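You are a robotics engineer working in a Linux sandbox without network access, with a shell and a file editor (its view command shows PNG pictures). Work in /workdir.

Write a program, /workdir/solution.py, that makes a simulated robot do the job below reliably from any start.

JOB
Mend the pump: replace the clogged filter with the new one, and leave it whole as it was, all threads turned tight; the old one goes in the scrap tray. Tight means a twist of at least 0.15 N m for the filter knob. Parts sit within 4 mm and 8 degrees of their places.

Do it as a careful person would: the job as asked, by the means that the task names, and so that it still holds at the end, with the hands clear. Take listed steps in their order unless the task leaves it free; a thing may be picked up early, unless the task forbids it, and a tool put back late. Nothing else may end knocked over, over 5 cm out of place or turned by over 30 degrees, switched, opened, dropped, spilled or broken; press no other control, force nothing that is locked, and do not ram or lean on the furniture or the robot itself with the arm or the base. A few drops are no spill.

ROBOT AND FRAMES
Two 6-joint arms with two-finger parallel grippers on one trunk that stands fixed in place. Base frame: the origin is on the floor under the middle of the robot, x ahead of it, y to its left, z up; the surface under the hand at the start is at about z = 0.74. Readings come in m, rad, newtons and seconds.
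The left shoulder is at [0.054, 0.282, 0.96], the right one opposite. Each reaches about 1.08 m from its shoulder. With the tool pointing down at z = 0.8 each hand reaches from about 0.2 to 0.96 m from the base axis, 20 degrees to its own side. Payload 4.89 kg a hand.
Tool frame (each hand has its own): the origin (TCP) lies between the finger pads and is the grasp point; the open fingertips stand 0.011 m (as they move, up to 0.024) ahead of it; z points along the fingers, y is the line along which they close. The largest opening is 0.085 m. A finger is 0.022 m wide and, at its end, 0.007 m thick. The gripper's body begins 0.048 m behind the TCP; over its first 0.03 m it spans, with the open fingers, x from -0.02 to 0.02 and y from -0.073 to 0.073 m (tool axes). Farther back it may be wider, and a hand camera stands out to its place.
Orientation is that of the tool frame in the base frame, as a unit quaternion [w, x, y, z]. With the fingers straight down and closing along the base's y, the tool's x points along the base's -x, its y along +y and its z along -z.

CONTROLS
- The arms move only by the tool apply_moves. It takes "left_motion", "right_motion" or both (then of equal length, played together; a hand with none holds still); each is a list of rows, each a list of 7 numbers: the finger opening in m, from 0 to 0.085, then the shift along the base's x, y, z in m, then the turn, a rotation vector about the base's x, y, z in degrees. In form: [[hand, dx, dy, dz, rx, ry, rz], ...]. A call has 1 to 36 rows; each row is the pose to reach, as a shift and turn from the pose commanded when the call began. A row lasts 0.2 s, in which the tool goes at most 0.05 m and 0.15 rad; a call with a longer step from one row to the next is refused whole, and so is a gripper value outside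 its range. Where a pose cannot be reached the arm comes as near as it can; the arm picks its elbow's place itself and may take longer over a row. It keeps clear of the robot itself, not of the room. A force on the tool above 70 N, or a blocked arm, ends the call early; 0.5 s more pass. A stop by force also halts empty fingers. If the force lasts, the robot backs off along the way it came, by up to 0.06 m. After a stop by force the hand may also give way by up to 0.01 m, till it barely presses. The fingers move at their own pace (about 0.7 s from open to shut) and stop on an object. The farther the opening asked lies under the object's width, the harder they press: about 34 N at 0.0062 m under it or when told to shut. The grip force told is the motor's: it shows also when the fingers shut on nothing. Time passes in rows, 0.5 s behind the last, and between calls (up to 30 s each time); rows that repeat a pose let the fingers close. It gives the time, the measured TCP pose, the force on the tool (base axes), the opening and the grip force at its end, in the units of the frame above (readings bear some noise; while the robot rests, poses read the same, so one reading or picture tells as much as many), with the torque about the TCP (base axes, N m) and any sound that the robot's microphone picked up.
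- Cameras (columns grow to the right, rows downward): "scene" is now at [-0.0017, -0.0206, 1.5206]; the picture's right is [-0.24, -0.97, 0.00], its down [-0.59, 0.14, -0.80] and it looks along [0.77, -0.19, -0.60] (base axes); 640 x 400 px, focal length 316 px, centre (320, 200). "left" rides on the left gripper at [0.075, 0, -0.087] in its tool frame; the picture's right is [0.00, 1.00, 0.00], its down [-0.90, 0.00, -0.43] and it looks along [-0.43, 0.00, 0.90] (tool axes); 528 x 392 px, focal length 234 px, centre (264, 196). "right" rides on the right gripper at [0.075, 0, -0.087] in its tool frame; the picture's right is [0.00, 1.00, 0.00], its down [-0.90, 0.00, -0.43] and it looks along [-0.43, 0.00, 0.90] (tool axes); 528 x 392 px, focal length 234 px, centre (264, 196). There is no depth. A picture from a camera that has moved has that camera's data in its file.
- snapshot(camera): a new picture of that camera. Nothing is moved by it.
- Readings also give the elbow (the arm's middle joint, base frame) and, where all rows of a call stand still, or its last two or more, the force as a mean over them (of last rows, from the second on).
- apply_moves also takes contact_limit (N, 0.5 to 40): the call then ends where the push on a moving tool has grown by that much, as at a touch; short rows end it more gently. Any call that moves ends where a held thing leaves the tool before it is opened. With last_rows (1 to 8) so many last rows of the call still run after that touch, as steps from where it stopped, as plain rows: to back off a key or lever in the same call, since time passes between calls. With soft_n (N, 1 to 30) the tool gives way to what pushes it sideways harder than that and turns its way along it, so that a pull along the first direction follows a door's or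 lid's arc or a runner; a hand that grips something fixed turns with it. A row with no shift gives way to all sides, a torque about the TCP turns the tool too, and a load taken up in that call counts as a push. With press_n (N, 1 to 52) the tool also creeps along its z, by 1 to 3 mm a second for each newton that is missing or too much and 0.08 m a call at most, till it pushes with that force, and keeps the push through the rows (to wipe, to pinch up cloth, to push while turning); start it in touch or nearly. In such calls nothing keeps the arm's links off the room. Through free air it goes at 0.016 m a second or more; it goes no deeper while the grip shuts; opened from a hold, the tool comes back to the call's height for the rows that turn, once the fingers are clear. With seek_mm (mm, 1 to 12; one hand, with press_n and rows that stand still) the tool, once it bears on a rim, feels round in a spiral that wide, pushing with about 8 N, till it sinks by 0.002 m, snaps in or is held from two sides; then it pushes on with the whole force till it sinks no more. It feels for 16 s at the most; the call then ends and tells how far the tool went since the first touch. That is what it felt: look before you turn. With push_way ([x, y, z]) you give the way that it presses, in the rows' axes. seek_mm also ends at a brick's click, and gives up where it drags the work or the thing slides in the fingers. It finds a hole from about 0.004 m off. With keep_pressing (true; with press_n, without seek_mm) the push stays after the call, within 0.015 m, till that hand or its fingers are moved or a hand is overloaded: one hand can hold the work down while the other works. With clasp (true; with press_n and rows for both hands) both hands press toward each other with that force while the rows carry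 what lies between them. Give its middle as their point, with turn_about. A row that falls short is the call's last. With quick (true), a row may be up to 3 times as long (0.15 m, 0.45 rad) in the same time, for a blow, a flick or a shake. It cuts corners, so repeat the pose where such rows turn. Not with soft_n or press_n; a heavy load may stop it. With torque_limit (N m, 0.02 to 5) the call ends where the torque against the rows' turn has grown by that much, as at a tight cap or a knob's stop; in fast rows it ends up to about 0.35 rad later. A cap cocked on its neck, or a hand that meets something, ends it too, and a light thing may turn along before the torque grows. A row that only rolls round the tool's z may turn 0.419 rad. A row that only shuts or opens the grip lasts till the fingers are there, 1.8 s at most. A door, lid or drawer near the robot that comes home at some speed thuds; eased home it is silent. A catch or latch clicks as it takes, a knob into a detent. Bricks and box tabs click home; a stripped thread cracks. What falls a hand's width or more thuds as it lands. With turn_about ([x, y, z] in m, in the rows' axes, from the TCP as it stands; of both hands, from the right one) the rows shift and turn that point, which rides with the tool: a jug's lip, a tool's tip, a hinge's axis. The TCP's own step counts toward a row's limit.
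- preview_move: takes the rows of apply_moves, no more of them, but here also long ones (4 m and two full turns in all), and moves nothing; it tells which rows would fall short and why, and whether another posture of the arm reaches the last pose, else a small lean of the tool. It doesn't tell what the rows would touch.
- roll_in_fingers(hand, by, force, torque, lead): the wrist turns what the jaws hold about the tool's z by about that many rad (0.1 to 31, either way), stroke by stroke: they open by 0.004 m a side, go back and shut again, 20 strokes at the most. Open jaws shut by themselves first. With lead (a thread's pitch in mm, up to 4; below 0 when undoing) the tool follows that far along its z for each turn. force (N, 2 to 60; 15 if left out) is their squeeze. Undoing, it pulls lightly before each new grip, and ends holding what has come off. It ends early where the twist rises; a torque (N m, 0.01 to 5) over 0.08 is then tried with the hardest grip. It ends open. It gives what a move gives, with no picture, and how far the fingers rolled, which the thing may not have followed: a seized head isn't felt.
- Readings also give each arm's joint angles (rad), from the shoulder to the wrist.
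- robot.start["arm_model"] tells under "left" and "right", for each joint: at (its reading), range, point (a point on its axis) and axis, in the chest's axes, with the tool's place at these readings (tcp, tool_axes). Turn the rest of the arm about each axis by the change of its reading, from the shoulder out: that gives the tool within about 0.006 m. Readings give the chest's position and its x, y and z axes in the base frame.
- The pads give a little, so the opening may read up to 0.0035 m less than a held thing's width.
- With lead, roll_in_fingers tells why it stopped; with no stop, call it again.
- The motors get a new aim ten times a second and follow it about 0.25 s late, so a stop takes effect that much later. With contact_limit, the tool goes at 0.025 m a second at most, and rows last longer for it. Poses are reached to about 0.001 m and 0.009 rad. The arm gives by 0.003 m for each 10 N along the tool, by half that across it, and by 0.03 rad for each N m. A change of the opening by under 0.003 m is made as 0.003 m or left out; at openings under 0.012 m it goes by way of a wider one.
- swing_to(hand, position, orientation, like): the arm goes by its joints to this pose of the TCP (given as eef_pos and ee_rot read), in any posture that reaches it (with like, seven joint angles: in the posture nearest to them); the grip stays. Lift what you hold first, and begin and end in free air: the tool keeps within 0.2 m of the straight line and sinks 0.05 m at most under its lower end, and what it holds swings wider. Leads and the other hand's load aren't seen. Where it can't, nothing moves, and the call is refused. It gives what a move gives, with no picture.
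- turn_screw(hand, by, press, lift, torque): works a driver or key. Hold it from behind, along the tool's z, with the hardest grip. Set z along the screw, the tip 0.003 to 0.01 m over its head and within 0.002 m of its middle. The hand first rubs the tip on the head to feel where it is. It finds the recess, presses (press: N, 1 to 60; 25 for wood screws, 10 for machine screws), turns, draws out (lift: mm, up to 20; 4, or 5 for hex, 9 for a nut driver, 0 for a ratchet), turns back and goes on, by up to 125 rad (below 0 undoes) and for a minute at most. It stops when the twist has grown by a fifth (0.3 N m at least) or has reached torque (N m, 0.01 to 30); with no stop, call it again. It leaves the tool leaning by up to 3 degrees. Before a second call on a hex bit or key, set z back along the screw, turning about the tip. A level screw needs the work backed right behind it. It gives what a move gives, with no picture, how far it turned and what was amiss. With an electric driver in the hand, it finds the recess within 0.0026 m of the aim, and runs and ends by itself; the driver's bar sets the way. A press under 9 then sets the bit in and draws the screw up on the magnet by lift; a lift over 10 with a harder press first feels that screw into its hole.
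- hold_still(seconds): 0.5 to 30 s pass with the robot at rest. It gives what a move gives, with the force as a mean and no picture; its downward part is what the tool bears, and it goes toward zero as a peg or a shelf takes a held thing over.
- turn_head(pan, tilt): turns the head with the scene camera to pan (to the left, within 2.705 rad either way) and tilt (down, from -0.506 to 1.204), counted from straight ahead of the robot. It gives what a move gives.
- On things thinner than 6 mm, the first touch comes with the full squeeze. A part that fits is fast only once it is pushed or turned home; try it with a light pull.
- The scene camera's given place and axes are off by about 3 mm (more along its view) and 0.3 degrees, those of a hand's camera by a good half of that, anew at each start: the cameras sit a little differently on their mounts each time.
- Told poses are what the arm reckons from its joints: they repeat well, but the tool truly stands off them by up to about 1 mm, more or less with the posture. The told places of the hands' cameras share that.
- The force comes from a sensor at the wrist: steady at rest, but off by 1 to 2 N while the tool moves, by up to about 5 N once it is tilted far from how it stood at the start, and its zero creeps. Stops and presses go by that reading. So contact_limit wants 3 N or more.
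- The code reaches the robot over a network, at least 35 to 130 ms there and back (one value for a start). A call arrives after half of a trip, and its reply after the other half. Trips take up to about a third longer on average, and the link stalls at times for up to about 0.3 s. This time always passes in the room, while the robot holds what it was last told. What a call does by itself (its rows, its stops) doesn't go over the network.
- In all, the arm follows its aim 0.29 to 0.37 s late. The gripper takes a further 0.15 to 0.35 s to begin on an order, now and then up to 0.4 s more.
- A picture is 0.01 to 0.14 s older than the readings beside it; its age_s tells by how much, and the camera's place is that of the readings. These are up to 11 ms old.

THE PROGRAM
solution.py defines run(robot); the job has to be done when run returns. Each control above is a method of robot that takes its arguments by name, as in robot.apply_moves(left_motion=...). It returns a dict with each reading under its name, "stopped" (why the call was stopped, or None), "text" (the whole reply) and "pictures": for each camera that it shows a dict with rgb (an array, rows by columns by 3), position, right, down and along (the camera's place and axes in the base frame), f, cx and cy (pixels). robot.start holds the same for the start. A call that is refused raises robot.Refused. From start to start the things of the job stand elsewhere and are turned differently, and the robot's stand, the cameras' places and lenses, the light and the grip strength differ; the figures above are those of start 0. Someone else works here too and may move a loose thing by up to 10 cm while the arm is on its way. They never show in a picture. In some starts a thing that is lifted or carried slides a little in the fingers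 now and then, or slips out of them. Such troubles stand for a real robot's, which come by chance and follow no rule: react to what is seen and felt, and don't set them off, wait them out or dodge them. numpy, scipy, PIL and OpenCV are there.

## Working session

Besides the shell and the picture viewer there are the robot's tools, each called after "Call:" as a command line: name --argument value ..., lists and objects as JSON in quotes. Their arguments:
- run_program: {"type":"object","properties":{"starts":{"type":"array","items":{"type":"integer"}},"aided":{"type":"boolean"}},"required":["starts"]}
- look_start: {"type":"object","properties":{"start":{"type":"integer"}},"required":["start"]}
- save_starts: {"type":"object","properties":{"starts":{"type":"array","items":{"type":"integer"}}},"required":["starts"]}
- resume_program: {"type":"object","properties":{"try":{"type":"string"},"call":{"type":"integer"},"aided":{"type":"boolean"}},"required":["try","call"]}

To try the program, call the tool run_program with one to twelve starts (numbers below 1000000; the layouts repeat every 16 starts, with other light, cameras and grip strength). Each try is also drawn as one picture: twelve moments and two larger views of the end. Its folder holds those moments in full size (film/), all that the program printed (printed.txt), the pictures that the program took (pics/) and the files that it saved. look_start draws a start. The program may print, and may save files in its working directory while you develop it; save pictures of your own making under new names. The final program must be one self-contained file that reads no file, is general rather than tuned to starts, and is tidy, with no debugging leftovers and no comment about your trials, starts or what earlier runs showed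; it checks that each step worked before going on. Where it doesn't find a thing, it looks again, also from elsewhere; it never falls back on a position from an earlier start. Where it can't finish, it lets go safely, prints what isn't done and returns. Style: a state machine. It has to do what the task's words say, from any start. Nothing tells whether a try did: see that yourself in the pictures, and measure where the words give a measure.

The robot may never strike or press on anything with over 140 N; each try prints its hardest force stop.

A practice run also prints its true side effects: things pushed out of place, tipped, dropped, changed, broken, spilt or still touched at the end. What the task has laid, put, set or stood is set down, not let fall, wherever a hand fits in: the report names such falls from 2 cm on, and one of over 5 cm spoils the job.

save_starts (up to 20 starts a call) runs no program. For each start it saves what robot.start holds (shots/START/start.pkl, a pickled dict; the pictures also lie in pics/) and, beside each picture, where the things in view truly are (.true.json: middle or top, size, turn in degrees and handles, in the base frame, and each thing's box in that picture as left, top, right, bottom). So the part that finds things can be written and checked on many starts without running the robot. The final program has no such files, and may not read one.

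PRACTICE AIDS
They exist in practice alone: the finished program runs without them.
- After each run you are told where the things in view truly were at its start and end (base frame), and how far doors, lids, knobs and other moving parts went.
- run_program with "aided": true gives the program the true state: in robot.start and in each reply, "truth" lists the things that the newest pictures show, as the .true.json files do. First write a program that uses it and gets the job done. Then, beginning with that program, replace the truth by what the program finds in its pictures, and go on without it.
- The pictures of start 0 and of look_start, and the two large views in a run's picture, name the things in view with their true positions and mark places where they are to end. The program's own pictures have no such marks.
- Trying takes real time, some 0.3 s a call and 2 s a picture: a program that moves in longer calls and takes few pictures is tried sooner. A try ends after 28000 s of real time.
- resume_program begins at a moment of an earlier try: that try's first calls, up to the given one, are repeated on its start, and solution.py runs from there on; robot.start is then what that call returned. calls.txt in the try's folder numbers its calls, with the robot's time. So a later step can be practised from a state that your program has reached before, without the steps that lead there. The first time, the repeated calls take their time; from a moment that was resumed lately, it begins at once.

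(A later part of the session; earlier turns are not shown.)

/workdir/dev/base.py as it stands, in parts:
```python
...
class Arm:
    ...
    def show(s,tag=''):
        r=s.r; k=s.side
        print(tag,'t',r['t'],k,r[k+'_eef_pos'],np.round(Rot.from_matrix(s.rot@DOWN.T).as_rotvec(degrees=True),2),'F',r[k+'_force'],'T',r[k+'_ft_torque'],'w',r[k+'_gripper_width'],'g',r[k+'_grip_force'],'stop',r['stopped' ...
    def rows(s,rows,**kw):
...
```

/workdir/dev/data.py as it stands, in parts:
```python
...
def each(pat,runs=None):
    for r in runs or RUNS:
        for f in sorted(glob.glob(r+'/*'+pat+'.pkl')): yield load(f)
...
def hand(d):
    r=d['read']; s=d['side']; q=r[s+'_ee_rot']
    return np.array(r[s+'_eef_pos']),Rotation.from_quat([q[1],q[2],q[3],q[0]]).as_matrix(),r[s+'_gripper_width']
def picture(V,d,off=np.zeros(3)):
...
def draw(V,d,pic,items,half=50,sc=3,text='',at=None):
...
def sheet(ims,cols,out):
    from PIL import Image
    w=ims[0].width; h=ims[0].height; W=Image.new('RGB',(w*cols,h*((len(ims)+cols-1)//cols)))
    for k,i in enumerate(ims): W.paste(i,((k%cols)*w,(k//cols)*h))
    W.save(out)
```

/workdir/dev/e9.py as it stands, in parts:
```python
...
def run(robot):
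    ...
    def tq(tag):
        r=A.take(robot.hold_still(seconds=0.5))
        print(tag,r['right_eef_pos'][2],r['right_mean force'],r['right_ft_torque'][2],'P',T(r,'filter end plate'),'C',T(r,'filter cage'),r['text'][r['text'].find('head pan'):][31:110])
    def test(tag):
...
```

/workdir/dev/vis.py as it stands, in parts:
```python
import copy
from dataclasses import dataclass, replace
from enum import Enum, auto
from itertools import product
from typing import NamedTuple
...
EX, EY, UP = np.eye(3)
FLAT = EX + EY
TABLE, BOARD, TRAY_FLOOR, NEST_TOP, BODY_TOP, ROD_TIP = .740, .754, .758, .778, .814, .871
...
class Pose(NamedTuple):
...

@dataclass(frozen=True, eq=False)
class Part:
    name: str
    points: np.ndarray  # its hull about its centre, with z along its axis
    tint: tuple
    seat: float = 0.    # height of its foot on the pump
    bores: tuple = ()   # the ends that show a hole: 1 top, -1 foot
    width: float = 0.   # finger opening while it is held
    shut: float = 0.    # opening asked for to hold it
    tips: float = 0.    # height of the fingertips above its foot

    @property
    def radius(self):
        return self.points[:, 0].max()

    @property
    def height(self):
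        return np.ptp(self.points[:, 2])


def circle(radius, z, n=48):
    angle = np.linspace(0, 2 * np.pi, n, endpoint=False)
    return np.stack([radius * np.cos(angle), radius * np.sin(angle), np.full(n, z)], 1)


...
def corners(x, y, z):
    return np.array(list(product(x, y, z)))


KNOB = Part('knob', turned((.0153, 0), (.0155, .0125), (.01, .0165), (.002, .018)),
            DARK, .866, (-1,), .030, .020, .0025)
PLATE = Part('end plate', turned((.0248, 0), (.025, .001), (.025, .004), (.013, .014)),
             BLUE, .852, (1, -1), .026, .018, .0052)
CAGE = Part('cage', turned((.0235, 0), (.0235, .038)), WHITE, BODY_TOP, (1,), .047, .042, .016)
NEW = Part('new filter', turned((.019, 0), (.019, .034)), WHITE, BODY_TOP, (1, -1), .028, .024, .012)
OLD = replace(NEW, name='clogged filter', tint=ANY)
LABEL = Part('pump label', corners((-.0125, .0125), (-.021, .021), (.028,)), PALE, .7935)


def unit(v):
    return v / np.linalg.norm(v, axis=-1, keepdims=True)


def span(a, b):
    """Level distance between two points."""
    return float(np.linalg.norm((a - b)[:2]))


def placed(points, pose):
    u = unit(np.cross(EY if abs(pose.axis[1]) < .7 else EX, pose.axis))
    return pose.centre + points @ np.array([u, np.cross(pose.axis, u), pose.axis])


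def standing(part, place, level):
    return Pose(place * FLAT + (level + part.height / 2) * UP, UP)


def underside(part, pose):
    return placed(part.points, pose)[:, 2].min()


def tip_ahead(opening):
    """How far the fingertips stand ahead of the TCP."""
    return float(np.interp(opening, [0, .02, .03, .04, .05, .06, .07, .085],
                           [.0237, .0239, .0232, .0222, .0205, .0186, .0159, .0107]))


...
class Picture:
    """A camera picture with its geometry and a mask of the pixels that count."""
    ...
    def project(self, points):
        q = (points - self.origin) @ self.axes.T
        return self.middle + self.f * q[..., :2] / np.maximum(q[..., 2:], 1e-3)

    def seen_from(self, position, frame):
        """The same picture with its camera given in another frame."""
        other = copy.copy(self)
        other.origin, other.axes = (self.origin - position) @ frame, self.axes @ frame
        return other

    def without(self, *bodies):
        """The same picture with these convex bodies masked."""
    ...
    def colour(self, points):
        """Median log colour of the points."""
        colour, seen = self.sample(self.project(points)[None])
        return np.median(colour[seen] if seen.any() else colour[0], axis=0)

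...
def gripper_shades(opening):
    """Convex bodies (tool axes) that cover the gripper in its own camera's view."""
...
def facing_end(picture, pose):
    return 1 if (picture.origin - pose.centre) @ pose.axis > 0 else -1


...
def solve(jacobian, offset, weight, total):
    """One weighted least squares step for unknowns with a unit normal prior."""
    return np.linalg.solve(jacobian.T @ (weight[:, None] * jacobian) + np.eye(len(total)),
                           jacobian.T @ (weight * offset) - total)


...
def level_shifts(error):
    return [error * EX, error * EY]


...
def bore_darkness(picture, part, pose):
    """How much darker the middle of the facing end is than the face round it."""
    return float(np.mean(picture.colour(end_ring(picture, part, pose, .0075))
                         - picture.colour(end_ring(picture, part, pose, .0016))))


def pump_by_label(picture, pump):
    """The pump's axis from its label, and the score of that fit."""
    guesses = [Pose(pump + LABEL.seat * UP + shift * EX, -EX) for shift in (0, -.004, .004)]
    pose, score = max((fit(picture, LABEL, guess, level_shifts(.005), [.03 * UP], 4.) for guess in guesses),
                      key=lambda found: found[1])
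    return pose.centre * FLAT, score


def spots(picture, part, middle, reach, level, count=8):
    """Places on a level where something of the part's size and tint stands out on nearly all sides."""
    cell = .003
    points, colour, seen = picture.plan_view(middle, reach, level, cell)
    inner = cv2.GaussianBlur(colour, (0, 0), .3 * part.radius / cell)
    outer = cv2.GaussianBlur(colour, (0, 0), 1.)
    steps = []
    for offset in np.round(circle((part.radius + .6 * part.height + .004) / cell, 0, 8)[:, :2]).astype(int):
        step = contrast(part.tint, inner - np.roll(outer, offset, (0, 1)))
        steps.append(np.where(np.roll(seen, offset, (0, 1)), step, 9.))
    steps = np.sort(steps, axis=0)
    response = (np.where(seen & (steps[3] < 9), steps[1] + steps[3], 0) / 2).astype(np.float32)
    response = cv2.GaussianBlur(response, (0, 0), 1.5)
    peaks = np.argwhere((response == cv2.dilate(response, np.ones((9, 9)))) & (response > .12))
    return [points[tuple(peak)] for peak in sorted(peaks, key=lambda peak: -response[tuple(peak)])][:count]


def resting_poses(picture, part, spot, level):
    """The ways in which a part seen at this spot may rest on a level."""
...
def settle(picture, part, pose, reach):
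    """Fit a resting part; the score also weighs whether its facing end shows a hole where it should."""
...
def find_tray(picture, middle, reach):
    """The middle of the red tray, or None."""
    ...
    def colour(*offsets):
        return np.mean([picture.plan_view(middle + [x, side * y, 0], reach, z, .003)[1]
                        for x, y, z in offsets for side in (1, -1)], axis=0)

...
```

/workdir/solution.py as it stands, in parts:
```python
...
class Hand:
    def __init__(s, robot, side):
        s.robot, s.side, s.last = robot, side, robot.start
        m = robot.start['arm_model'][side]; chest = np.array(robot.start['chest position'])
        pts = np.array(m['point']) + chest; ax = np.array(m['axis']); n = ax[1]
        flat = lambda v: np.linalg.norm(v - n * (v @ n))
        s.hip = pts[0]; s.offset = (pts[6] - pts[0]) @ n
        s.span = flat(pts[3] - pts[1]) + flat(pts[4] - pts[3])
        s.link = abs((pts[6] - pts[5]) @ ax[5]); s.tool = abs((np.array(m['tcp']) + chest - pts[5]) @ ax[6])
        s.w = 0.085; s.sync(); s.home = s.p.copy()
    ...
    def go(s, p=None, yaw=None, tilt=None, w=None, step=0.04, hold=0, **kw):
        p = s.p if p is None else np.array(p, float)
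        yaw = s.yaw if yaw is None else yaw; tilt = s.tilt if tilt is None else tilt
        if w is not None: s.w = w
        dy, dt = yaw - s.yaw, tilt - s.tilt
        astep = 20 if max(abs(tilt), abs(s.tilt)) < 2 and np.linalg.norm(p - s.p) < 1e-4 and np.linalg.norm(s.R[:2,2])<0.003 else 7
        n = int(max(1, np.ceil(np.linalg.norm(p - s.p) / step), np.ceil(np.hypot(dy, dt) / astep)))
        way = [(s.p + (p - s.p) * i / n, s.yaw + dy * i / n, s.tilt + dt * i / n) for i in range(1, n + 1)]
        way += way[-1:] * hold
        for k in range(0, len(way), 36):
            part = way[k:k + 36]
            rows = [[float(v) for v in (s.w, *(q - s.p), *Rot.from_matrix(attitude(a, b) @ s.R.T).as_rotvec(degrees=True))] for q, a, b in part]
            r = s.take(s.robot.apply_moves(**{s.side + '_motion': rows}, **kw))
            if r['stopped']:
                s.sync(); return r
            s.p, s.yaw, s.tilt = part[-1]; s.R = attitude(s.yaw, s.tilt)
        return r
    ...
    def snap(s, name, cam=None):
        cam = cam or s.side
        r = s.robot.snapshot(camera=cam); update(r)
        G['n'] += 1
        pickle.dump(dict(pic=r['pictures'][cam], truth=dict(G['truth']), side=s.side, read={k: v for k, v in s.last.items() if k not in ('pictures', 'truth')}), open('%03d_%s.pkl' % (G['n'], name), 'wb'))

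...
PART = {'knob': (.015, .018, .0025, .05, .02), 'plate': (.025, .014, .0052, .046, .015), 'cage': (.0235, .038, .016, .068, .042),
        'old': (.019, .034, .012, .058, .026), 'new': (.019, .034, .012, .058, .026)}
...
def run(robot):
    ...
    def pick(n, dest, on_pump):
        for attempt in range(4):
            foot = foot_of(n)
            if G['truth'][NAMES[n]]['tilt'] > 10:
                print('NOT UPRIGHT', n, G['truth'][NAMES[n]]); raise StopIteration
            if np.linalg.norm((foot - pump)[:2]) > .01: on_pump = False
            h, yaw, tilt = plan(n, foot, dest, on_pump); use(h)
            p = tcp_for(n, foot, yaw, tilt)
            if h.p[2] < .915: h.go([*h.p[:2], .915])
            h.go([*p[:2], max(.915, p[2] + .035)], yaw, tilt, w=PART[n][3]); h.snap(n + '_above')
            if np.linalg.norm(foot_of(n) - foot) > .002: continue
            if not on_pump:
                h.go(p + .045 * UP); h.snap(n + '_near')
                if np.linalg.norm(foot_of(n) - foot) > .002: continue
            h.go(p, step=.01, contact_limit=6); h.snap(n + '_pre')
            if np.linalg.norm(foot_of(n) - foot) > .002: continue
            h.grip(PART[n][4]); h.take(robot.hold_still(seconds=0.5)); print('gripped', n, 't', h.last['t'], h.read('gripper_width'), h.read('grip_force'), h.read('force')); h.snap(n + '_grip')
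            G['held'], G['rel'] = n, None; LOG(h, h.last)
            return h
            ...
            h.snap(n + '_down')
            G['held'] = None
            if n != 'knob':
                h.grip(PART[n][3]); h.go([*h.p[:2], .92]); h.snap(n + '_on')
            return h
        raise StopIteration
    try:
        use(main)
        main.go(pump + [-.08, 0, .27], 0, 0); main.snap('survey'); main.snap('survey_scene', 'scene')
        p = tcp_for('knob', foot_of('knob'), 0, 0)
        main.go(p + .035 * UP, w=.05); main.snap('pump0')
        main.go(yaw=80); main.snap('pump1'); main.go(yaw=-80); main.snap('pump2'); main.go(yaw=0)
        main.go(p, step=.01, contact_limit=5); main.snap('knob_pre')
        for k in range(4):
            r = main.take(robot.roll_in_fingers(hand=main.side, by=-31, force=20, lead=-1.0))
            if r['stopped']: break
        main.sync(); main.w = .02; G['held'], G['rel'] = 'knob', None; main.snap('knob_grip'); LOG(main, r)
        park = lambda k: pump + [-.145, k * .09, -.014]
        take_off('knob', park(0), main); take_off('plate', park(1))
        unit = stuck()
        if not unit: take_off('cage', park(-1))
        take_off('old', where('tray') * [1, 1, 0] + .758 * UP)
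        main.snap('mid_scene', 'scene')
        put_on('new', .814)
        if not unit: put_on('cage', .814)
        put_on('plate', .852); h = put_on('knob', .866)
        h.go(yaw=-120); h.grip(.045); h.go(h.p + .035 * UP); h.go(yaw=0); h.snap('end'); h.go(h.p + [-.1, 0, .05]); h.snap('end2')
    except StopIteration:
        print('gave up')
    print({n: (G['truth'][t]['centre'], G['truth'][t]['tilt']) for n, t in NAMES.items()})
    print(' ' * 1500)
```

```bash
cd /workdir; python - <<'E'
s=open('dev/vis.py').read()
s=s.replace('''@dataclass(frozen=True, eq=False)
class Part:''','''class Jaws(NamedTuple):
    open: float         # to get round a part
    holding: float      # what the opening reads while it is held
    shut: float         # asked for to hold it


@dataclass(frozen=True, eq=False)
class Part:''').replace('''    width: float = 0.   # finger opening while it is held
    shut: float = 0.    # opening asked for to hold it
''','''    jaws: Jaws = None
''').replace("(-1,), .030, .020, .0025)","(-1,), Jaws(.05, .03, .02), .0025)").replace("(1, -1), .026, .018, .0052)","(1, -1), Jaws(.046, .026, .018), .0052)")
s=s.replace("(1,), .047, .042, .016)","(1,), Jaws(.068, .047, .042), .016)").replace("(1, -1), .028, .024, .012)","(1, -1), Jaws(.056, .028, .022), .012)")
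s=s.replace("""PALE, .7935)
""","""PALE, .7935)
MENDED = [NEW, CAGE, PLATE, KNOB]
PLATE_RIM = Jaws(.07, .05, .043)
""")
open('dev/vis.py','w').write(s)
E
cat > dev/ctl.py <<'E'


# ---------------------------------------------------------------- moving

DOWN = np.diag([-1., 1., -1.])      # tool axes in a hand frame: the base frame, for a hand that points down
WIDE = .085
BRISK, GENTLE, CREEP = .04, .01, .003   # metres a row


class Setback(Exception):
    """A step did not work out; the job goes on from a fresh look."""


class GiveUp(Exception):
    """The job cannot be finished."""


class Stance(NamedTuple):
    """A TCP pose: yaw about the vertical, then a forward tilt of the fingers, in degrees."""
    position: np.ndarray
    yaw: float = 0.
    tilt: float = 0.

    @property
    def frame(self):
        return Rotation.from_euler('ZY', [self.yaw, -self.tilt], degrees=True).as_matrix()

    def shifted(self, by):
        return self._replace(position=self.position + by)

    def raised(self, by):
        return self.shifted(by * UP)

    def carry(self, points):
        """Base coordinates of points given in the hand frame."""
        return self.position + points @ self.frame.T

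    def toward(self, goal, pace, swing=7.):
        """Even steps to the goal."""
        count = int(max(1, np.ceil(np.linalg.norm(goal.position - self.position) / pace),
                        np.ceil(np.hypot(goal.yaw - self.yaw, goal.tilt - self.tilt) / swing)))
        return [Stance(*(a + (b - a) * i / count for a, b in zip(self, goal))) for i in range(1, count + 1)]


@dataclass
class Load:
    """What a hand holds, in the hand frame."""
    part: Part
    pose: Pose
    jaws: Jaws
    marks: np.ndarray = None    # where it showed in the picture when it was gripped
    caged: bool = False         # the cage may hang under the end plate
    slid: bool = False

    @property
    def shape(self):
        """The part as the fingers leave it: felt is squashed between them."""
        squash = (self.jaws.holding + .001) / (2 * self.part.radius) if self.part in (OLD, NEW) else 1.
        return replace(self.part, points=self.part.points * [1, squash, 1])

    @property
    def points(self):
        points = placed(self.shape.points[::4], self.pose)
        return np.vstack([points, placed(CAGE.points[::4], cage_under(self.pose))]) if self.caged else points

    @property
    def margin(self):
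        """Room to leave under it."""
        return .024 if self.slid else .01


def cage_under(plate):
    return Pose(plate.centre - plate.axis * (PLATE.height + CAGE.height) / 2, plate.axis)


def lattice(x, y, z, cell):
    return corners(*(np.linspace(a, b, int(np.ceil((b - a) / cell)) + 1) for a, b in (x, y, z)))


@lru_cache
def gripper_body(opening):
    """Points that fill the fingers, the gripper, its camera and the wrist (hand frame)."""
    tip, half = tip_ahead(opening), opening / 2
    side = np.vstack([lattice((-.011, .011), (half, half + .007), (tip - .007, tip), .008),
                      lattice((-.011, .011), (half, half + .013), (tip - .04, tip - .007), .012),
                      lattice((-.018, .018), (half, half + .033), (tip - .055, tip - .043), .012),
                      lattice((-.02, .02), (0, .075), (-.1, -.06), .02)])
    return np.vstack([side, side * [1, -1, 1], lattice((-.057, .04), (-.038, .038), (-.2, -.08), .025),
                      lattice((.04, .1), (-.02, .02), (-.125, -.08), .02),
                      lattice((-.05, .05), (-.05, .05), (-.36, -.22), .035)]) @ DOWN


class Hand:
    """One arm: its reach, its moves, its camera and its load."""

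    def __init__(self, robot, side):
        self.robot, self.side, self.reply = robot, side, robot.start
        model, chest = robot.start['arm_model'][side], np.array(robot.start['chest position'])
        joints, axes = np.array(model['point']) + chest, np.array(model['axis'])
        self.shoulder = joints[0]
        self.offset = (joints[6] - joints[0]) @ axes[1]
        self.arm = sum(np.linalg.norm(np.cross(joints[b] - joints[a], axes[1])) for a, b in ((1, 3), (3, 4)))
        self.wrist = abs((joints[6] - joints[5]) @ axes[5])
        self.tool = abs((np.array(model['tcp']) + chest - joints[5]) @ axes[6])
        self.rest = Stance(np.array([.48, np.copysign(.42, self.shoulder[1]), 1.08]))
        self.opening, self.load, self.mount = WIDE, None, np.zeros(3)
        self.resync()

    def read(self, name):
        return np.array(self.reply[f'{self.side}_{name}'])

    @property
    def position(self):
        return self.read('eef_pos')

    @property
    def frame(self):
        return Rotation.from_quat(np.roll(self.read('ee_rot'), -1)).as_matrix() @ DOWN

    def resync(self):
        """Take the measured pose for the commanded one."""
        frame, joints = self.frame, np.degrees(self.read('joint angles'))
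        yaw, near = np.degrees(np.arctan2(-frame[0, 1], frame[1, 1])), joints[0] - joints[6]
        tilt = np.degrees(np.arctan2(frame[2, 0], frame[2, 2]))
        self.aim, self.aim_frame = Stance(self.position, near + (yaw - near + 180) % 360 - 180, tilt), frame

    def heading(self, wrist):
        """Direction (rad) of the arm's plane that puts the wrist at this place."""
        way = wrist - self.shoulder
        return np.arctan2(way[1], way[0]) - np.arcsin(np.clip(self.offset / np.hypot(*way[:2]), -1, 1))

    def unwound(self, stance):
        """The same stance with its yaw counted within the wrist's range."""
        near = np.degrees(self.heading(stance.position))
        return stance._replace(yaw=near + (stance.yaw - near + 180) % 360 - 180)

    def slack(self, stance):
        """How far a stance lies inside the arm's reach and the wrist's range; below 0 if outside."""
        frame = stance.frame
        wrist = stance.position + self.tool * frame[:, 2]
        heading = self.heading(wrist)
        normal = np.array([-np.sin(heading), np.cos(heading), 0])
        link = unit(np.cross(normal, frame[:, 2]))
        stretch = np.linalg.norm(wrist - self.shoulder - self.offset * normal - self.wrist * link)
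        roll = max(abs(np.arctan2(link @ frame[:, 1], link @ frame[:, 0])),
                   abs(np.radians(stance.yaw) - self.heading(stance.position)))
        return min(self.arm - stretch, stretch - .25, .2 * (2.8 - roll), .3 * (.85 - abs(normal @ frame[:, 2])))

    def call(self, control, **arguments):
        """Run one control; gives why it stopped, if it did."""
        self.reply = getattr(self.robot, control)(**arguments)
        return self.reply['stopped']

    def play(self, steps, **options):
        rows = [[self.opening, *(step.position - self.aim.position),
                 *Rotation.from_matrix(step.frame @ self.aim_frame.T).as_rotvec(degrees=True)] for step in steps]
        stopped = self.call('apply_moves', **{f'{self.side}_motion': np.array(rows).tolist()}, **options)
        if stopped or 'press_n' in options:
            self.resync()
        else:
            self.aim, self.aim_frame = steps[-1], steps[-1].frame
        return stopped

    def move(self, way, pace=GENTLE, **options):
        """Go through the stances; gives whether something stopped the hand on the way."""
        steps = [self.aim]
        for goal in way:
            steps += steps[-1].toward(goal, pace)
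        steps = steps[1:] + steps[-1:]
        stopped = None
        while steps and not stopped:
            stopped, steps = self.play(steps[:36], **options), steps[36:]
            self.check_grip()
        if not stopped and not options:
            error = self.position - self.aim.position
            self.aim = self.aim.shifted(error if np.linalg.norm(error) > .003 else .4 * error)
        return bool(stopped)

    def feel(self, goal, force=4., pace=CREEP):
        """Move until the goal or a touch; gives the way that is left."""
        self.move([goal], pace, contact_limit=force)
        return float(np.linalg.norm(goal.position - self.position))

    def grip(self, opening):
        if abs(opening - self.opening) > .001:
            self.opening = opening
            self.play([self.aim])

    def wait(self, seconds):
        self.call('hold_still', seconds=seconds)

    def holds(self, jaws):
        return abs(self.read('gripper_width') - jaws.holding) < .003

    def check_grip(self):
        if self.load and self.read('gripper_width') < self.load.jaws.holding - .003:
            part, self.load = self.load.part, None
            raise Setback(f'the {part.name} slipped out of the fingers')

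    def body(self):
        points = gripper_body(self.opening if self.load is None else self.load.jaws.holding)
        return points if self.load is None else np.vstack([points, self.load.points])

    def carried(self):
        """The load's pose in the base frame."""
        return Pose(self.position + self.frame @ self.load.pose.centre, self.frame @ self.load.pose.axis)

    def lowest(self):
        return (self.position + self.load.points @ self.frame.T)[:, 2].min()

    def stance_for(self, load, place, level, yaw, tilt):
        """The stance that puts a load over a place with its underside on a level."""
        frame = Stance(place, yaw, tilt).frame
        lowest = (load.points @ frame.T)[:, 2].min()
        return self.unwound(Stance((place - frame @ load.pose.centre) * FLAT + (level - lowest) * UP, yaw, tilt))

    def look(self):
        tool = self.frame @ DOWN
        picture = Picture(self.robot.snapshot(camera=self.side)['pictures'][self.side], tool @ self.mount)
        return picture.without(*(self.position + body @ tool.T for body in gripper_shades(self.read('gripper_width'))))

    def track(self, picture):
        """Where the ends of the load show in the picture, and whether they were made out."""
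        picture, shape = picture.seen_from(self.position, self.frame), self.load.shape
        pose, score = fit(picture, shape, self.load.pose, [.002 * EX, .001 * EY, .002 * UP], [.05 * EY], bore=True)
        marks = picture.project(placed(corners([0], [0], [-shape.height / 2, shape.height / 2]), pose))
        holed = facing_end(picture, pose) in shape.bores and bore_darkness(picture, shape, pose) > .25
        return marks, holed or score > .45

    def take_hold(self, part, pose, jaws):
        """Note how a part that rests at this pose sits in the shut fingers."""
        picture, frame = self.look(), self.frame
        centre = (pose.centre - self.position) @ frame
        self.load = Load(part, Pose(centre * [1, 0, 1], pose.axis @ frame), jaws)
        level = [shift @ frame for shift in level_shifts(.002)]
        found, score = fit(picture.seen_from(self.position, frame), self.load.shape, self.load.pose, level, bore=True)
        if score > .4:
            self.load.pose = found
        self.load.marks = self.track(picture)[0]

    def check_load(self):
        """Look whether the load has slid in the fingers; gives the picture."""
        picture = self.look()
        marks, clear = self.track(picture)
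        if not clear or np.linalg.norm(marks - self.load.marks, axis=1).max() > 3:
            self.load.slid = True
        return picture

    def cage_hangs(self, picture):
        """Whether the cage has come along under the end plate in the fingers."""
        picture = picture.seen_from(self.position, self.frame).without(placed(1.08 * PLATE.points, self.load.pose))
        return fit(picture, CAGE, cage_under(self.load.pose), level_shifts(.001), reach=3.)[1] > .4


def jaws_for(part, pose):
    return PLATE_RIM if part is PLATE and pose.axis[2] < 0 else part.jaws


def bearing(direction):
    return np.degrees(np.arctan2(direction[1], direction[0]))


def lying(pose):
    return abs(pose.axis[2]) < .3


def grasp_stance(part, pose, yaw, tilt):
    """The stance that puts the pads on a resting part from above."""
    frame = Stance(pose.centre, yaw, tilt).frame
    tips = underside(part, pose) + (part.radius - .008 if lying(pose) else part.tips) + .011 * abs(frame[2, 0])
    point = (pose.centre - .008 * frame[:, 2]) * FLAT + tips * UP
    return Stance(point + tip_ahead(jaws_for(part, pose).holding) * frame[:, 2], yaw, tilt)


def tipping_stance(part, pose, yaw, tilts):
    """The slanted grip that keeps the fingertips off the table both before and after the part is tipped."""
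    point = pose.centre + .005 * UP * (part is PLATE)
    heights = np.array([point[2] - underside(part, pose), part.height / 2 if lying(pose) else part.radius])
    sin, cos = np.sin(np.radians(tilts)), np.cos(np.radians(tilts))
    aside, depth = np.linalg.solve(np.stack([sin, -cos], 1), .002 - heights + .011 * abs(sin))
    tips = [np.clip(aside, -.005, .005), 0, tip_ahead(jaws_for(part, pose).holding) - min(depth, .008)]
    return Stance(point + Stance(point, yaw, tilts[0]).frame @ tips, yaw, tilts[0])


# ---------------------------------------------------------------- the bench

class Bench:
    """Where things were last seen, and the room that they leave."""

    def __init__(self, pump, tray):
        self.pump, self.tray = pump, tray
        self.stack = [OLD, CAGE, PLATE, KNOB]
        self.loose = {}

    def in_tray(self, place, room=.05):
        return np.abs(place - self.tray)[:2].max() < room

    def level(self, place):
        if self.in_tray(place):
            return TRAY_FLOOR
        return BOARD if (np.abs(place - self.pump)[:2] < (.095, .26)).all() else TABLE

    def levels(self, place, reach):
        return {self.level(place + offset) for offset in circle(reach, 0, 8)}

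    def in_the_open(self, place):
        """Whether a loose part can rest here: on the table, and neither in the nest nor behind the leaflet."""
        x, y = np.abs(place - self.pump)[:2] * [np.sign(place[0] - self.pump[0]), 1]
        return -.4 < x < (.11 if y < .33 else .3) and y < .62 and max(abs(x), y) > .045

    def covered(self):
        """Whether the end plate stands on the cage, off the pump."""
        return PLATE in self.loose and CAGE in self.loose and span(self.loose[PLATE].centre, self.loose[CAGE].centre) < .01

    def note(self, part, pose):
        self.loose[part] = pose
        if part is PLATE and underside(part, pose) > self.level(pose.centre) + .03:
            self.loose[CAGE] = cage_under(pose)

    def clearance(self, points, above=0., but=()):
        """Least distance from the points to the things whose tops lie above a level."""
        q, z = points - self.pump, points[:, 2]

        def square(offset):
            return np.abs(offset[:, :2]).max(1)

        columns = [(np.full(len(z), -1.), TABLE), (np.maximum(abs(q[:, 0]) - .095, abs(q[:, 1]) - .26), BOARD),
                   (square(q) - .041, NEST_TOP), (square(q) - .028, BODY_TOP), (square(q - .042 * EX) - .015, .81),
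                   (np.hypot(q[:, 0], q[:, 1]) - .025, .889 if KNOB in self.stack else ROD_TIP),
                   (abs(square(points - self.tray) - .052) - .003, .776)]
        for part, pose in self.loose.items():
            if part not in but:
                reach = np.hypot(part.radius, part.height / 2 * lying(pose))
                columns.append((np.linalg.norm((points - pose.centre)[:, :2], axis=1) - reach,
                                2 * pose.centre[2] - underside(part, pose)))
        leaflet = np.maximum(.89 * (.113 - q[:, 0]) + .45 * (z - TABLE), abs(q[:, 1]) - .31)
        return min(leaflet.min(), *(np.maximum(aside, z - top).min() for aside, top in columns if top > above))

    def sightings(self, picture, part, middle, reach):
        """(score, pose) of what may be the loose part round a place, best first."""
        others = [placed(other.points, pose) for other, pose in self.loose.items()
                  if other is not part and {other, part} != {PLATE, CAGE}]
        picture = picture.without(self.pump + corners((-.042, .042), (-.042, .042), (BOARD, NEST_TOP)),
                                  self.pump + corners((-.029, .029), (-.029, .029), (NEST_TOP, BODY_TOP)),
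                                  *(placed(other.points, standing(other, self.pump, other.seat)) for other in self.stack),
                                  *others)
        found = []
        open_spots = [spot for spot in spots(picture, part, middle, reach, BOARD + part.height / 2)
                      if self.in_the_open(spot - .015 * unit((spot - picture.origin) * FLAT)) or self.in_the_open(spot)]
        for spot in open_spots[:6]:
            pixels = np.clip(.008 * picture.f / np.linalg.norm(spot - picture.origin), 3, 12)
            for level in self.levels(spot, .025):
                guesses = list(resting_poses(picture, part, spot, level))
                if part is PLATE and CAGE not in self.stack:
                    guesses.append(next(resting_poses(picture, part, spot, level + CAGE.height)))
                for guess in guesses:
                    pose, score = settle(picture, part, guess, pixels)
                    if self.in_the_open(pose.centre) and level in self.levels(pose.centre, .004):
                        found.append((score, pose))
        return sorted(found, key=lambda sighting: -sighting[0])

    def read_stack(self, picture):
        """What is on the rod, from the bottom up; a filter inside the cage is taken from memory."""
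        def score(part):
            pose = standing(part, self.pump, part.seat + .002 * (part is KNOB))
            return fit(picture, part, pose, level_shifts(.0005) + [.0015 * UP], reach=4.)[1]

        stack = []
        for part, least in ((KNOB, .4), (PLATE, .55), (CAGE, .3)):
            if score(part) > (least if stack or part is not CAGE else .6):
                stack.insert(0, part)
                picture = picture.without(placed(1.08 * part.points, standing(part, self.pump, part.seat)))
        if stack:
            return [part for part in self.stack if part in (OLD, NEW)] + stack
        if score(OLD) < .6:
            return []
        red, _, blue = picture.colour(self.pump + circle(.012, OLD.seat + OLD.height))
        return [OLD if red - blue > .27 else NEW]


# ---------------------------------------------------------------- the job

class State(Enum):
    FIND_PUMP = auto()
    CALIBRATE = auto()
    INSPECT = auto()
    SEARCH = auto()
    UNSCREW = auto()
    TAKE_OFF = auto()
    PARK = auto()
    SCRAP = auto()
    FETCH = auto()
    STAND_UP = auto()
    FIT = auto()
    TIGHTEN = auto()
    RECOVER = auto()
    FINISH = auto()
    DONE = auto()


class Job:
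    """The state machine: each state is the method of its name and gives the next state."""

    MOST_STEPS = 160
    TWIST = .25     # N m on the knob

    def __init__(self, robot):
        self.robot = robot
        self.hands = [Hand(robot, 'left'), Hand(robot, 'right')]
        self.main = self.hand = self.bench = self.part = None
        self.tight = self.calibrated = False
        self.refuted = []

    def run(self):
        state, trouble = State.FIND_PUMP, None
        for _ in range(self.MOST_STEPS):
            try:
                state = getattr(self, state.name.lower())()
            except (Setback, self.robot.Refused) as setback:
                print(f'Setback: {setback}')
                state, trouble = State.RECOVER, setback
            if state is State.DONE:
                return
        raise GiveUp(f'too many setbacks, the last: {trouble}')

    # -- ways and plans

    def use(self, hand):
        """Make this the working hand; the other one goes out of its way."""
        if self.hand not in (None, hand):
            self.travel(self.hand.rest)
        self.hand = hand

    def travel(self, goal, opening=None):
        """Take the working hand to a stance over all that stands between; a load is kept low."""
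        hand = self.hand
        margin = hand.load.margin - .002 if hand.load else .01
        hand.opening = opening or hand.opening
        body, way = hand.body(), [hand.aim] + hand.aim.toward(goal, .015)
        heights = np.array([step.position[2] for step in way])
        if hand.load:
            heights[1:-1] = heights.min()
        for i, step in enumerate(way):
            points = step.carry(body) - step.position[2] * UP
            while heights[i] < 1.1 and self.bench.clearance(points + heights[i] * UP) < margin:
                heights[i] += .004
        apart = np.abs(np.subtract.outer(range(len(way)), range(len(way))))
        heights = (heights - .02 * np.maximum(apart - 1, 0)).max(1)
        way = [step.raised(z - step.position[2]) for step, z in zip(way, heights)]
        if hand.load:
            blocked = hand.move(way + [goal], .02, contact_limit=10)
        else:
            blocked = hand.move(way[:-1:2] + [way[-1], goal], BRISK)
        if blocked or np.linalg.norm(hand.position - goal.position) > .02:
            raise Setback('the hand did not get where it was sent')
        if np.linalg.norm(hand.position - goal.position) > .003:
            hand.move([goal])

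    def merit(self, hand, part, pose, stances):
        """How well a hand can work at these stances by a loose part; None if it cannot."""
        slack = min(hand.slack(stance.raised(rise)) for stance in stances for rise in (0, .06))
        if slack < .006 or (pose.centre[1] - hand.shoulder[1]) * -np.sign(hand.shoulder[1]) > .5:
            return None
        body, floor = gripper_body(jaws_for(part, pose).open), underside(part, pose) + .003
        room = min(self.bench.clearance(stance.carry(body), floor, [part]) for stance in stances)
        return None if room < -.004 else 1000 * min(room, .012) + 100 * min(slack, .03) + 4 * (hand is self.main)

    def plan_grasp(self, part, pose):
        """The best hand and stance to pick a loose part up from above."""
        yaws = bearing(pose.axis) + np.array([0, 180]) if lying(pose) else range(-180, 180, 15)
        plans = []
        for hand, yaw, tilt in product(self.hands, yaws, (0, 12, 24, -12, -24)[:5 if lying(pose) else 3]):
            stance = hand.unwound(grasp_stance(part, pose, yaw, tilt))
            merit = self.merit(hand, part, pose, [stance])
            if merit is not None:
                serves = part is OLD and self.tray_stance(hand, self.load_at(part, pose, stance), tilt) is not None
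                plans.append((merit + 10 * serves - .015 * abs(stance.yaw) - .3 * abs(tilt), hand, stance))
        if not plans:
            self.forget(part)
            raise Setback(f'the {part.name} lies where no hand gets at it')
        return max(plans, key=lambda plan: plan[0])[1:]

    def plan_tip(self, part, pose):
        """The best hand, stance and final tilt to tip a toppled part over where it lies, or None."""
        turns = ((-62, 48),) if part is PLATE else ((35, -55), (-55, 35))
        plans = []
        for hand, tilts in product(self.hands, turns):
            for yaw in [bearing(-np.sign(tilts[0]) * pose.axis)] if lying(pose) else range(-180, 180, 30):
                stance = hand.unwound(tipping_stance(part, pose, yaw, tilts))
                after = hand.stance_for(self.load_at(part, pose, stance), pose.centre, underside(part, pose), yaw, tilts[1])
                merit = self.merit(hand, part, pose, [stance, stance._replace(tilt=0).raised(.02), after])
                if merit is not None and merit > 12:
                    plans.append((merit - .015 * abs(stance.yaw), hand, stance, tilts[1]))
        return max(plans, key=lambda plan: plan[0])[1:] if plans else None

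    @staticmethod
    def load_at(part, pose, stance):
        return Load(part, Pose((pose.centre - stance.position) @ stance.frame, pose.axis @ stance.frame), jaws_for(part, pose))

    def tray_stance(self, hand, load, tilt):
        """The stance in which a hand sets its load into the tray, or None if it cannot reach."""
        stance = hand.stance_for(load, self.bench.tray, TRAY_FLOOR, 0, tilt)
        return stance if min(hand.slack(stance), hand.slack(stance.raised(.06))) > .008 else None

    def free_places(self):
        """Places on the table in front of the board that are clear of the other parts, nearest first."""
        places = [self.bench.pump + [x, y, 0] for x in (-.15, -.24) for y in (0, .09, -.09, .18, -.18)]
        return [place for place in places if all(span(place, pose.centre) > .085 for pose in self.bench.loose.values())]

    # -- handling

    def forget(self, part):
        self.refuted.append((part, self.bench.loose.pop(part).centre))

    def examine(self, part):
        """Look at a loose part from close by until it is seen at rest where it was expected."""
        for _ in range(8):
            pose = self.bench.loose[part]
            hand, stance = self.plan_grasp(part, pose)
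            self.use(hand)
            self.travel(stance.raised(.045), jaws_for(part, pose).open)
            sightings = self.bench.sightings(hand.look(), part, pose.centre, .17)
            if not sightings or sightings[0][0] < .5:
                self.forget(part)
                raise Setback(f'the {part.name} is not where it was')
            found = sightings[0][1]
            self.bench.note(part, found)
            if np.linalg.norm(found.centre - pose.centre) < .003 and abs(found.axis @ pose.axis) > .99:
                return found
            hand.wait(1.)
        raise Setback(f'the {part.name} does not keep still')

    def close_in(self, part, pose, stance):
        """Bring the open fingers down round a part."""
        self.travel(stance.raised(.045), jaws_for(part, pose).open)
        if self.hand.feel(stance, 6., GENTLE) > .003:
            raise Setback(f'the fingers met something above the {part.name}')

    def clasp(self, part, pose):
        hand, jaws = self.hand, jaws_for(part, pose)
        hand.grip(jaws.shut)
        hand.wait(1.)
        if not hand.holds(jaws):
            raise Setback(f'the fingers did not get the {part.name}')
        hand.take_hold(part, pose, jaws)

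    def pick_up(self, part, hand, stance):
        """Grip a loose part and lift it a little."""
        pose = self.bench.loose[part]
        self.use(hand)
        self.close_in(part, pose, stance)
        found, score = fit(hand.look(), part, pose, level_shifts(.002) + [.001 * UP], reach=8.)
        if score < .35 or span(found.centre, pose.centre) > .004:
            raise Setback(f'the {part.name} has moved')
        self.clasp(part, pose)
        covered = part is PLATE and self.bench.covered()
        del self.bench.loose[part]
        hand.move([hand.aim.raised(.05 if covered else .018)])
        picture = hand.check_load()
        if covered and hand.cage_hangs(picture):
            hand.load.caged = True
            del self.bench.loose[CAGE]

    def lift_off_rod(self):
        """Draw the held part straight up until the picture shows it clear of the rod."""
        hand = self.hand
        self.bench.stack.pop()
        for _ in range(4):
            rise = ROD_TIP + hand.load.margin - hand.lowest()
            if rise < .002:
                return
            hand.move([hand.aim.raised(rise)])
            hand.check_load()
        raise Setback(f'the {hand.load.part.name} does not come off the rod')

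    def release(self):
        """Open the fingers; gives what they held and where it was."""
        hand = self.hand
        load, pose, hand.load = hand.load, hand.carried(), None
        hand.grip(load.jaws.open)
        return load, pose

    def set_down(self, place, yaw, tilt):
        """Lower the load onto a place until it bears, let go and draw back."""
        hand, level = self.hand, self.bench.level(place)
        self.travel(hand.stance_for(hand.load, place, level, yaw, tilt).raised(hand.load.margin + .002))
        if hand.load.caged:
            hand.load.caged = hand.cage_hangs(hand.look())
        goal = hand.stance_for(hand.load, place, level, yaw, tilt)
        for _ in range(2):
            left = hand.feel(goal.raised(-.006), 3.5)
            if left < .01:
                break
        if left > .006 + hand.load.margin:
            raise Setback(f'something is in the way of the {hand.load.part.name}')
        load, pose = self.release()
        axis = unit(pose.axis * FLAT) if lying(pose) else np.sign(pose.axis[2]) * UP
        z = level + CAGE.height * load.caged + (load.part.radius if lying(pose) else load.part.height / 2)
        self.bench.note(load.part, Pose(pose.centre * FLAT + z * UP, axis))
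        hand.move([hand.aim.raised(.045)], .02)

    def slide_on(self, seat):
        """Lower the load along the rod; gives whether it got down to its seat."""
        hand = self.hand
        for attempt in range(6):
            hand.feel(hand.aim.raised(seat - .003 - hand.lowest()))
            if hand.lowest() < seat + .0025:
                return True
            if attempt % 2 == 0 and hand.lowest() < ROD_TIP - .004:
                twists = [hand.aim._replace(yaw=hand.aim.yaw + turn) for turn in (6, 12, 6, 0, -6, -12, -6, 0)]
                hand.play(twists, press_n=6)
            else:
                hand.play([hand.aim] * 2, press_n=6, seek_mm=3)
            hand.check_grip()
        return hand.lowest() < seat + .0025

    def overview(self, place):
        """A picture of the surroundings of a place from well above it."""
        hand = max(self.hands, key=lambda h: 0.1 * (h is self.main) - abs(place[1] - h.shoulder[1]) / 3)
        stance = Stance(place * FLAT + [-.06, 0, 1.03])
        while hand.slack(stance) < .01 and stance.position[0] > .4:
            stance = stance.shifted(-.02 * EX)
        self.use(hand)
        self.travel(stance, WIDE)
        return hand.look()

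    def scene(self):
        return Picture(self.robot.snapshot(camera='scene')['pictures']['scene'])

    def vantage_points(self):
        """Pictures in which to look for a part, from the pump outward."""
        pump = self.bench.pump
        yield self.overview(pump), pump, .36
        yield self.overview(pump - .2 * EX), pump - .2 * EX, .36
        self.travel(self.hand.rest)
        yield self.scene(), pump, .68
        for x, y in product((-.2, 0.), (.3, -.3)):
            yield self.overview(pump + [x, y, 0]), pump + [x, y, 0], .36

    def locate_pump(self, picture):
        pump, score = pump_by_label(picture, self.bench.pump)
        if score > .5:
            self.bench.pump = pump
        return score > .5

    # -- states

    def find_pump(self):
        for hand in self.hands:
            hand.move([hand.rest], BRISK)
        for pan in (None, 0., .35, -.35):
            if pan is not None:
                self.robot.turn_head(pan=pan, tilt=.75)
            picture = self.scene()
            pump, likeness = find_pump(picture, .75 * EX, .5)
            tray = find_tray(picture, pump, .45)
            if likeness > .4 and tray is not None:
                self.bench = Bench(pump, tray)
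                self.main = max(self.hands, key=lambda h: h.slack(Stance(pump + .93 * UP)))
                return State.CALIBRATE
        raise GiveUp('the pump and the scrap tray were not found')

    def calibrate(self):
        """Turn the camera round the pump to learn the pump's axis and how the camera sits on the hand."""
        bench, hand = self.bench, self.main
        pump, likeness = find_pump(self.overview(bench.pump), bench.pump, .12)
        if likeness < .35:
            raise Setback('the pump is not where it seemed to be')
        bench.pump, views = pump, []
        for yaw, z in ((0, .98), (80, .935), (-80, .935), (0, .92)):
            self.travel(Stance(pump + z * UP, yaw), WIDE)
            picture = hand.look().without(placed(KNOB.points * [1.25, 1.25, 1], standing(KNOB, pump, KNOB.seat)))
            views.append((picture, hand.frame @ DOWN))
        pump, mount, score = calibrate(views, pump)
        if score < .5:
            raise Setback('the end plate was not made out')
        bench.pump, hand.mount, self.calibrated = pump, hand.mount + mount, True
        return State.INSPECT

    def inspect(self):
        """See what is on the pump and choose the next step."""
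        bench = self.bench
        self.use(self.main)
        for offset in ([0, 0, .93], [-.02, 0, .95], [-.04, 0, .93]):
            self.travel(Stance(bench.pump + offset), WIDE)
            picture = self.main.look()
            if self.locate_pump(picture):
                break
        else:
            raise Setback('the pump was not made out')
        tray = find_tray(picture, bench.tray, .15)
        bench.tray = bench.tray if tray is None else tray
        bench.stack = bench.read_stack(picture)
        for part in bench.stack:
            bench.loose.pop(part, None)
        for part in [OLD] + MENDED:
            if part not in bench.stack and part not in bench.loose:
                self.part = part
                return State.SEARCH
        if OLD in bench.loose and not bench.in_tray(bench.loose[OLD].centre, .04):
            return State.SCRAP
        if bench.stack != MENDED[:len(bench.stack)]:
            return State.UNSCREW if bench.stack[-1] is KNOB else State.TAKE_OFF
        if bench.stack != MENDED:
            return State.FETCH
        return State.FINISH if self.tight else State.TIGHTEN

    def search(self):
        part = self.part
        for least in (.65, .5):
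            for picture, middle, reach in self.vantage_points():
                for score, pose in self.bench.sightings(picture, part, middle, reach):
                    if score > least and not any(part is p and span(pose.centre, place) < .02 for p, place in self.refuted):
                        self.bench.note(part, pose)
                        return State.INSPECT
            self.refuted.clear()
        raise GiveUp(f'the {part.name} was not found')

    def unscrew(self):
        hand, pose = self.main, standing(KNOB, self.bench.pump, KNOB.seat)
        self.close_in(KNOB, pose, grasp_stance(KNOB, pose, 0, 0))
        self.tight, start = False, hand.position
        for force in (20, 20, 30, 40):
            stopped = hand.call('roll_in_fingers', hand=hand.side, by=-31, force=force, lead=-1.)
            hand.resync()
            hand.opening = float(hand.read('gripper_width'))
            if stopped and 'come off' in stopped:
                break
        if not (stopped and 'come off' in stopped and hand.holds(KNOB.jaws)):
            raise Setback('the knob did not come off its thread')
        hand.opening = KNOB.jaws.shut
        hand.take_hold(KNOB, Pose(pose.centre + (hand.position[2] - start[2] - .001) * UP, UP), KNOB.jaws)
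        self.lift_off_rod()
        return State.PARK

    def take_off(self):
        part = self.bench.stack[-1]
        pose = standing(part, self.bench.pump, part.seat)
        self.close_in(part, pose, grasp_stance(part, pose, 0, 0))
        self.clasp(part, pose)
        self.hand.load.caged = part is PLATE and CAGE in self.bench.stack
        self.lift_off_rod()
        return State.SCRAP if part is OLD else State.PARK

    def park(self):
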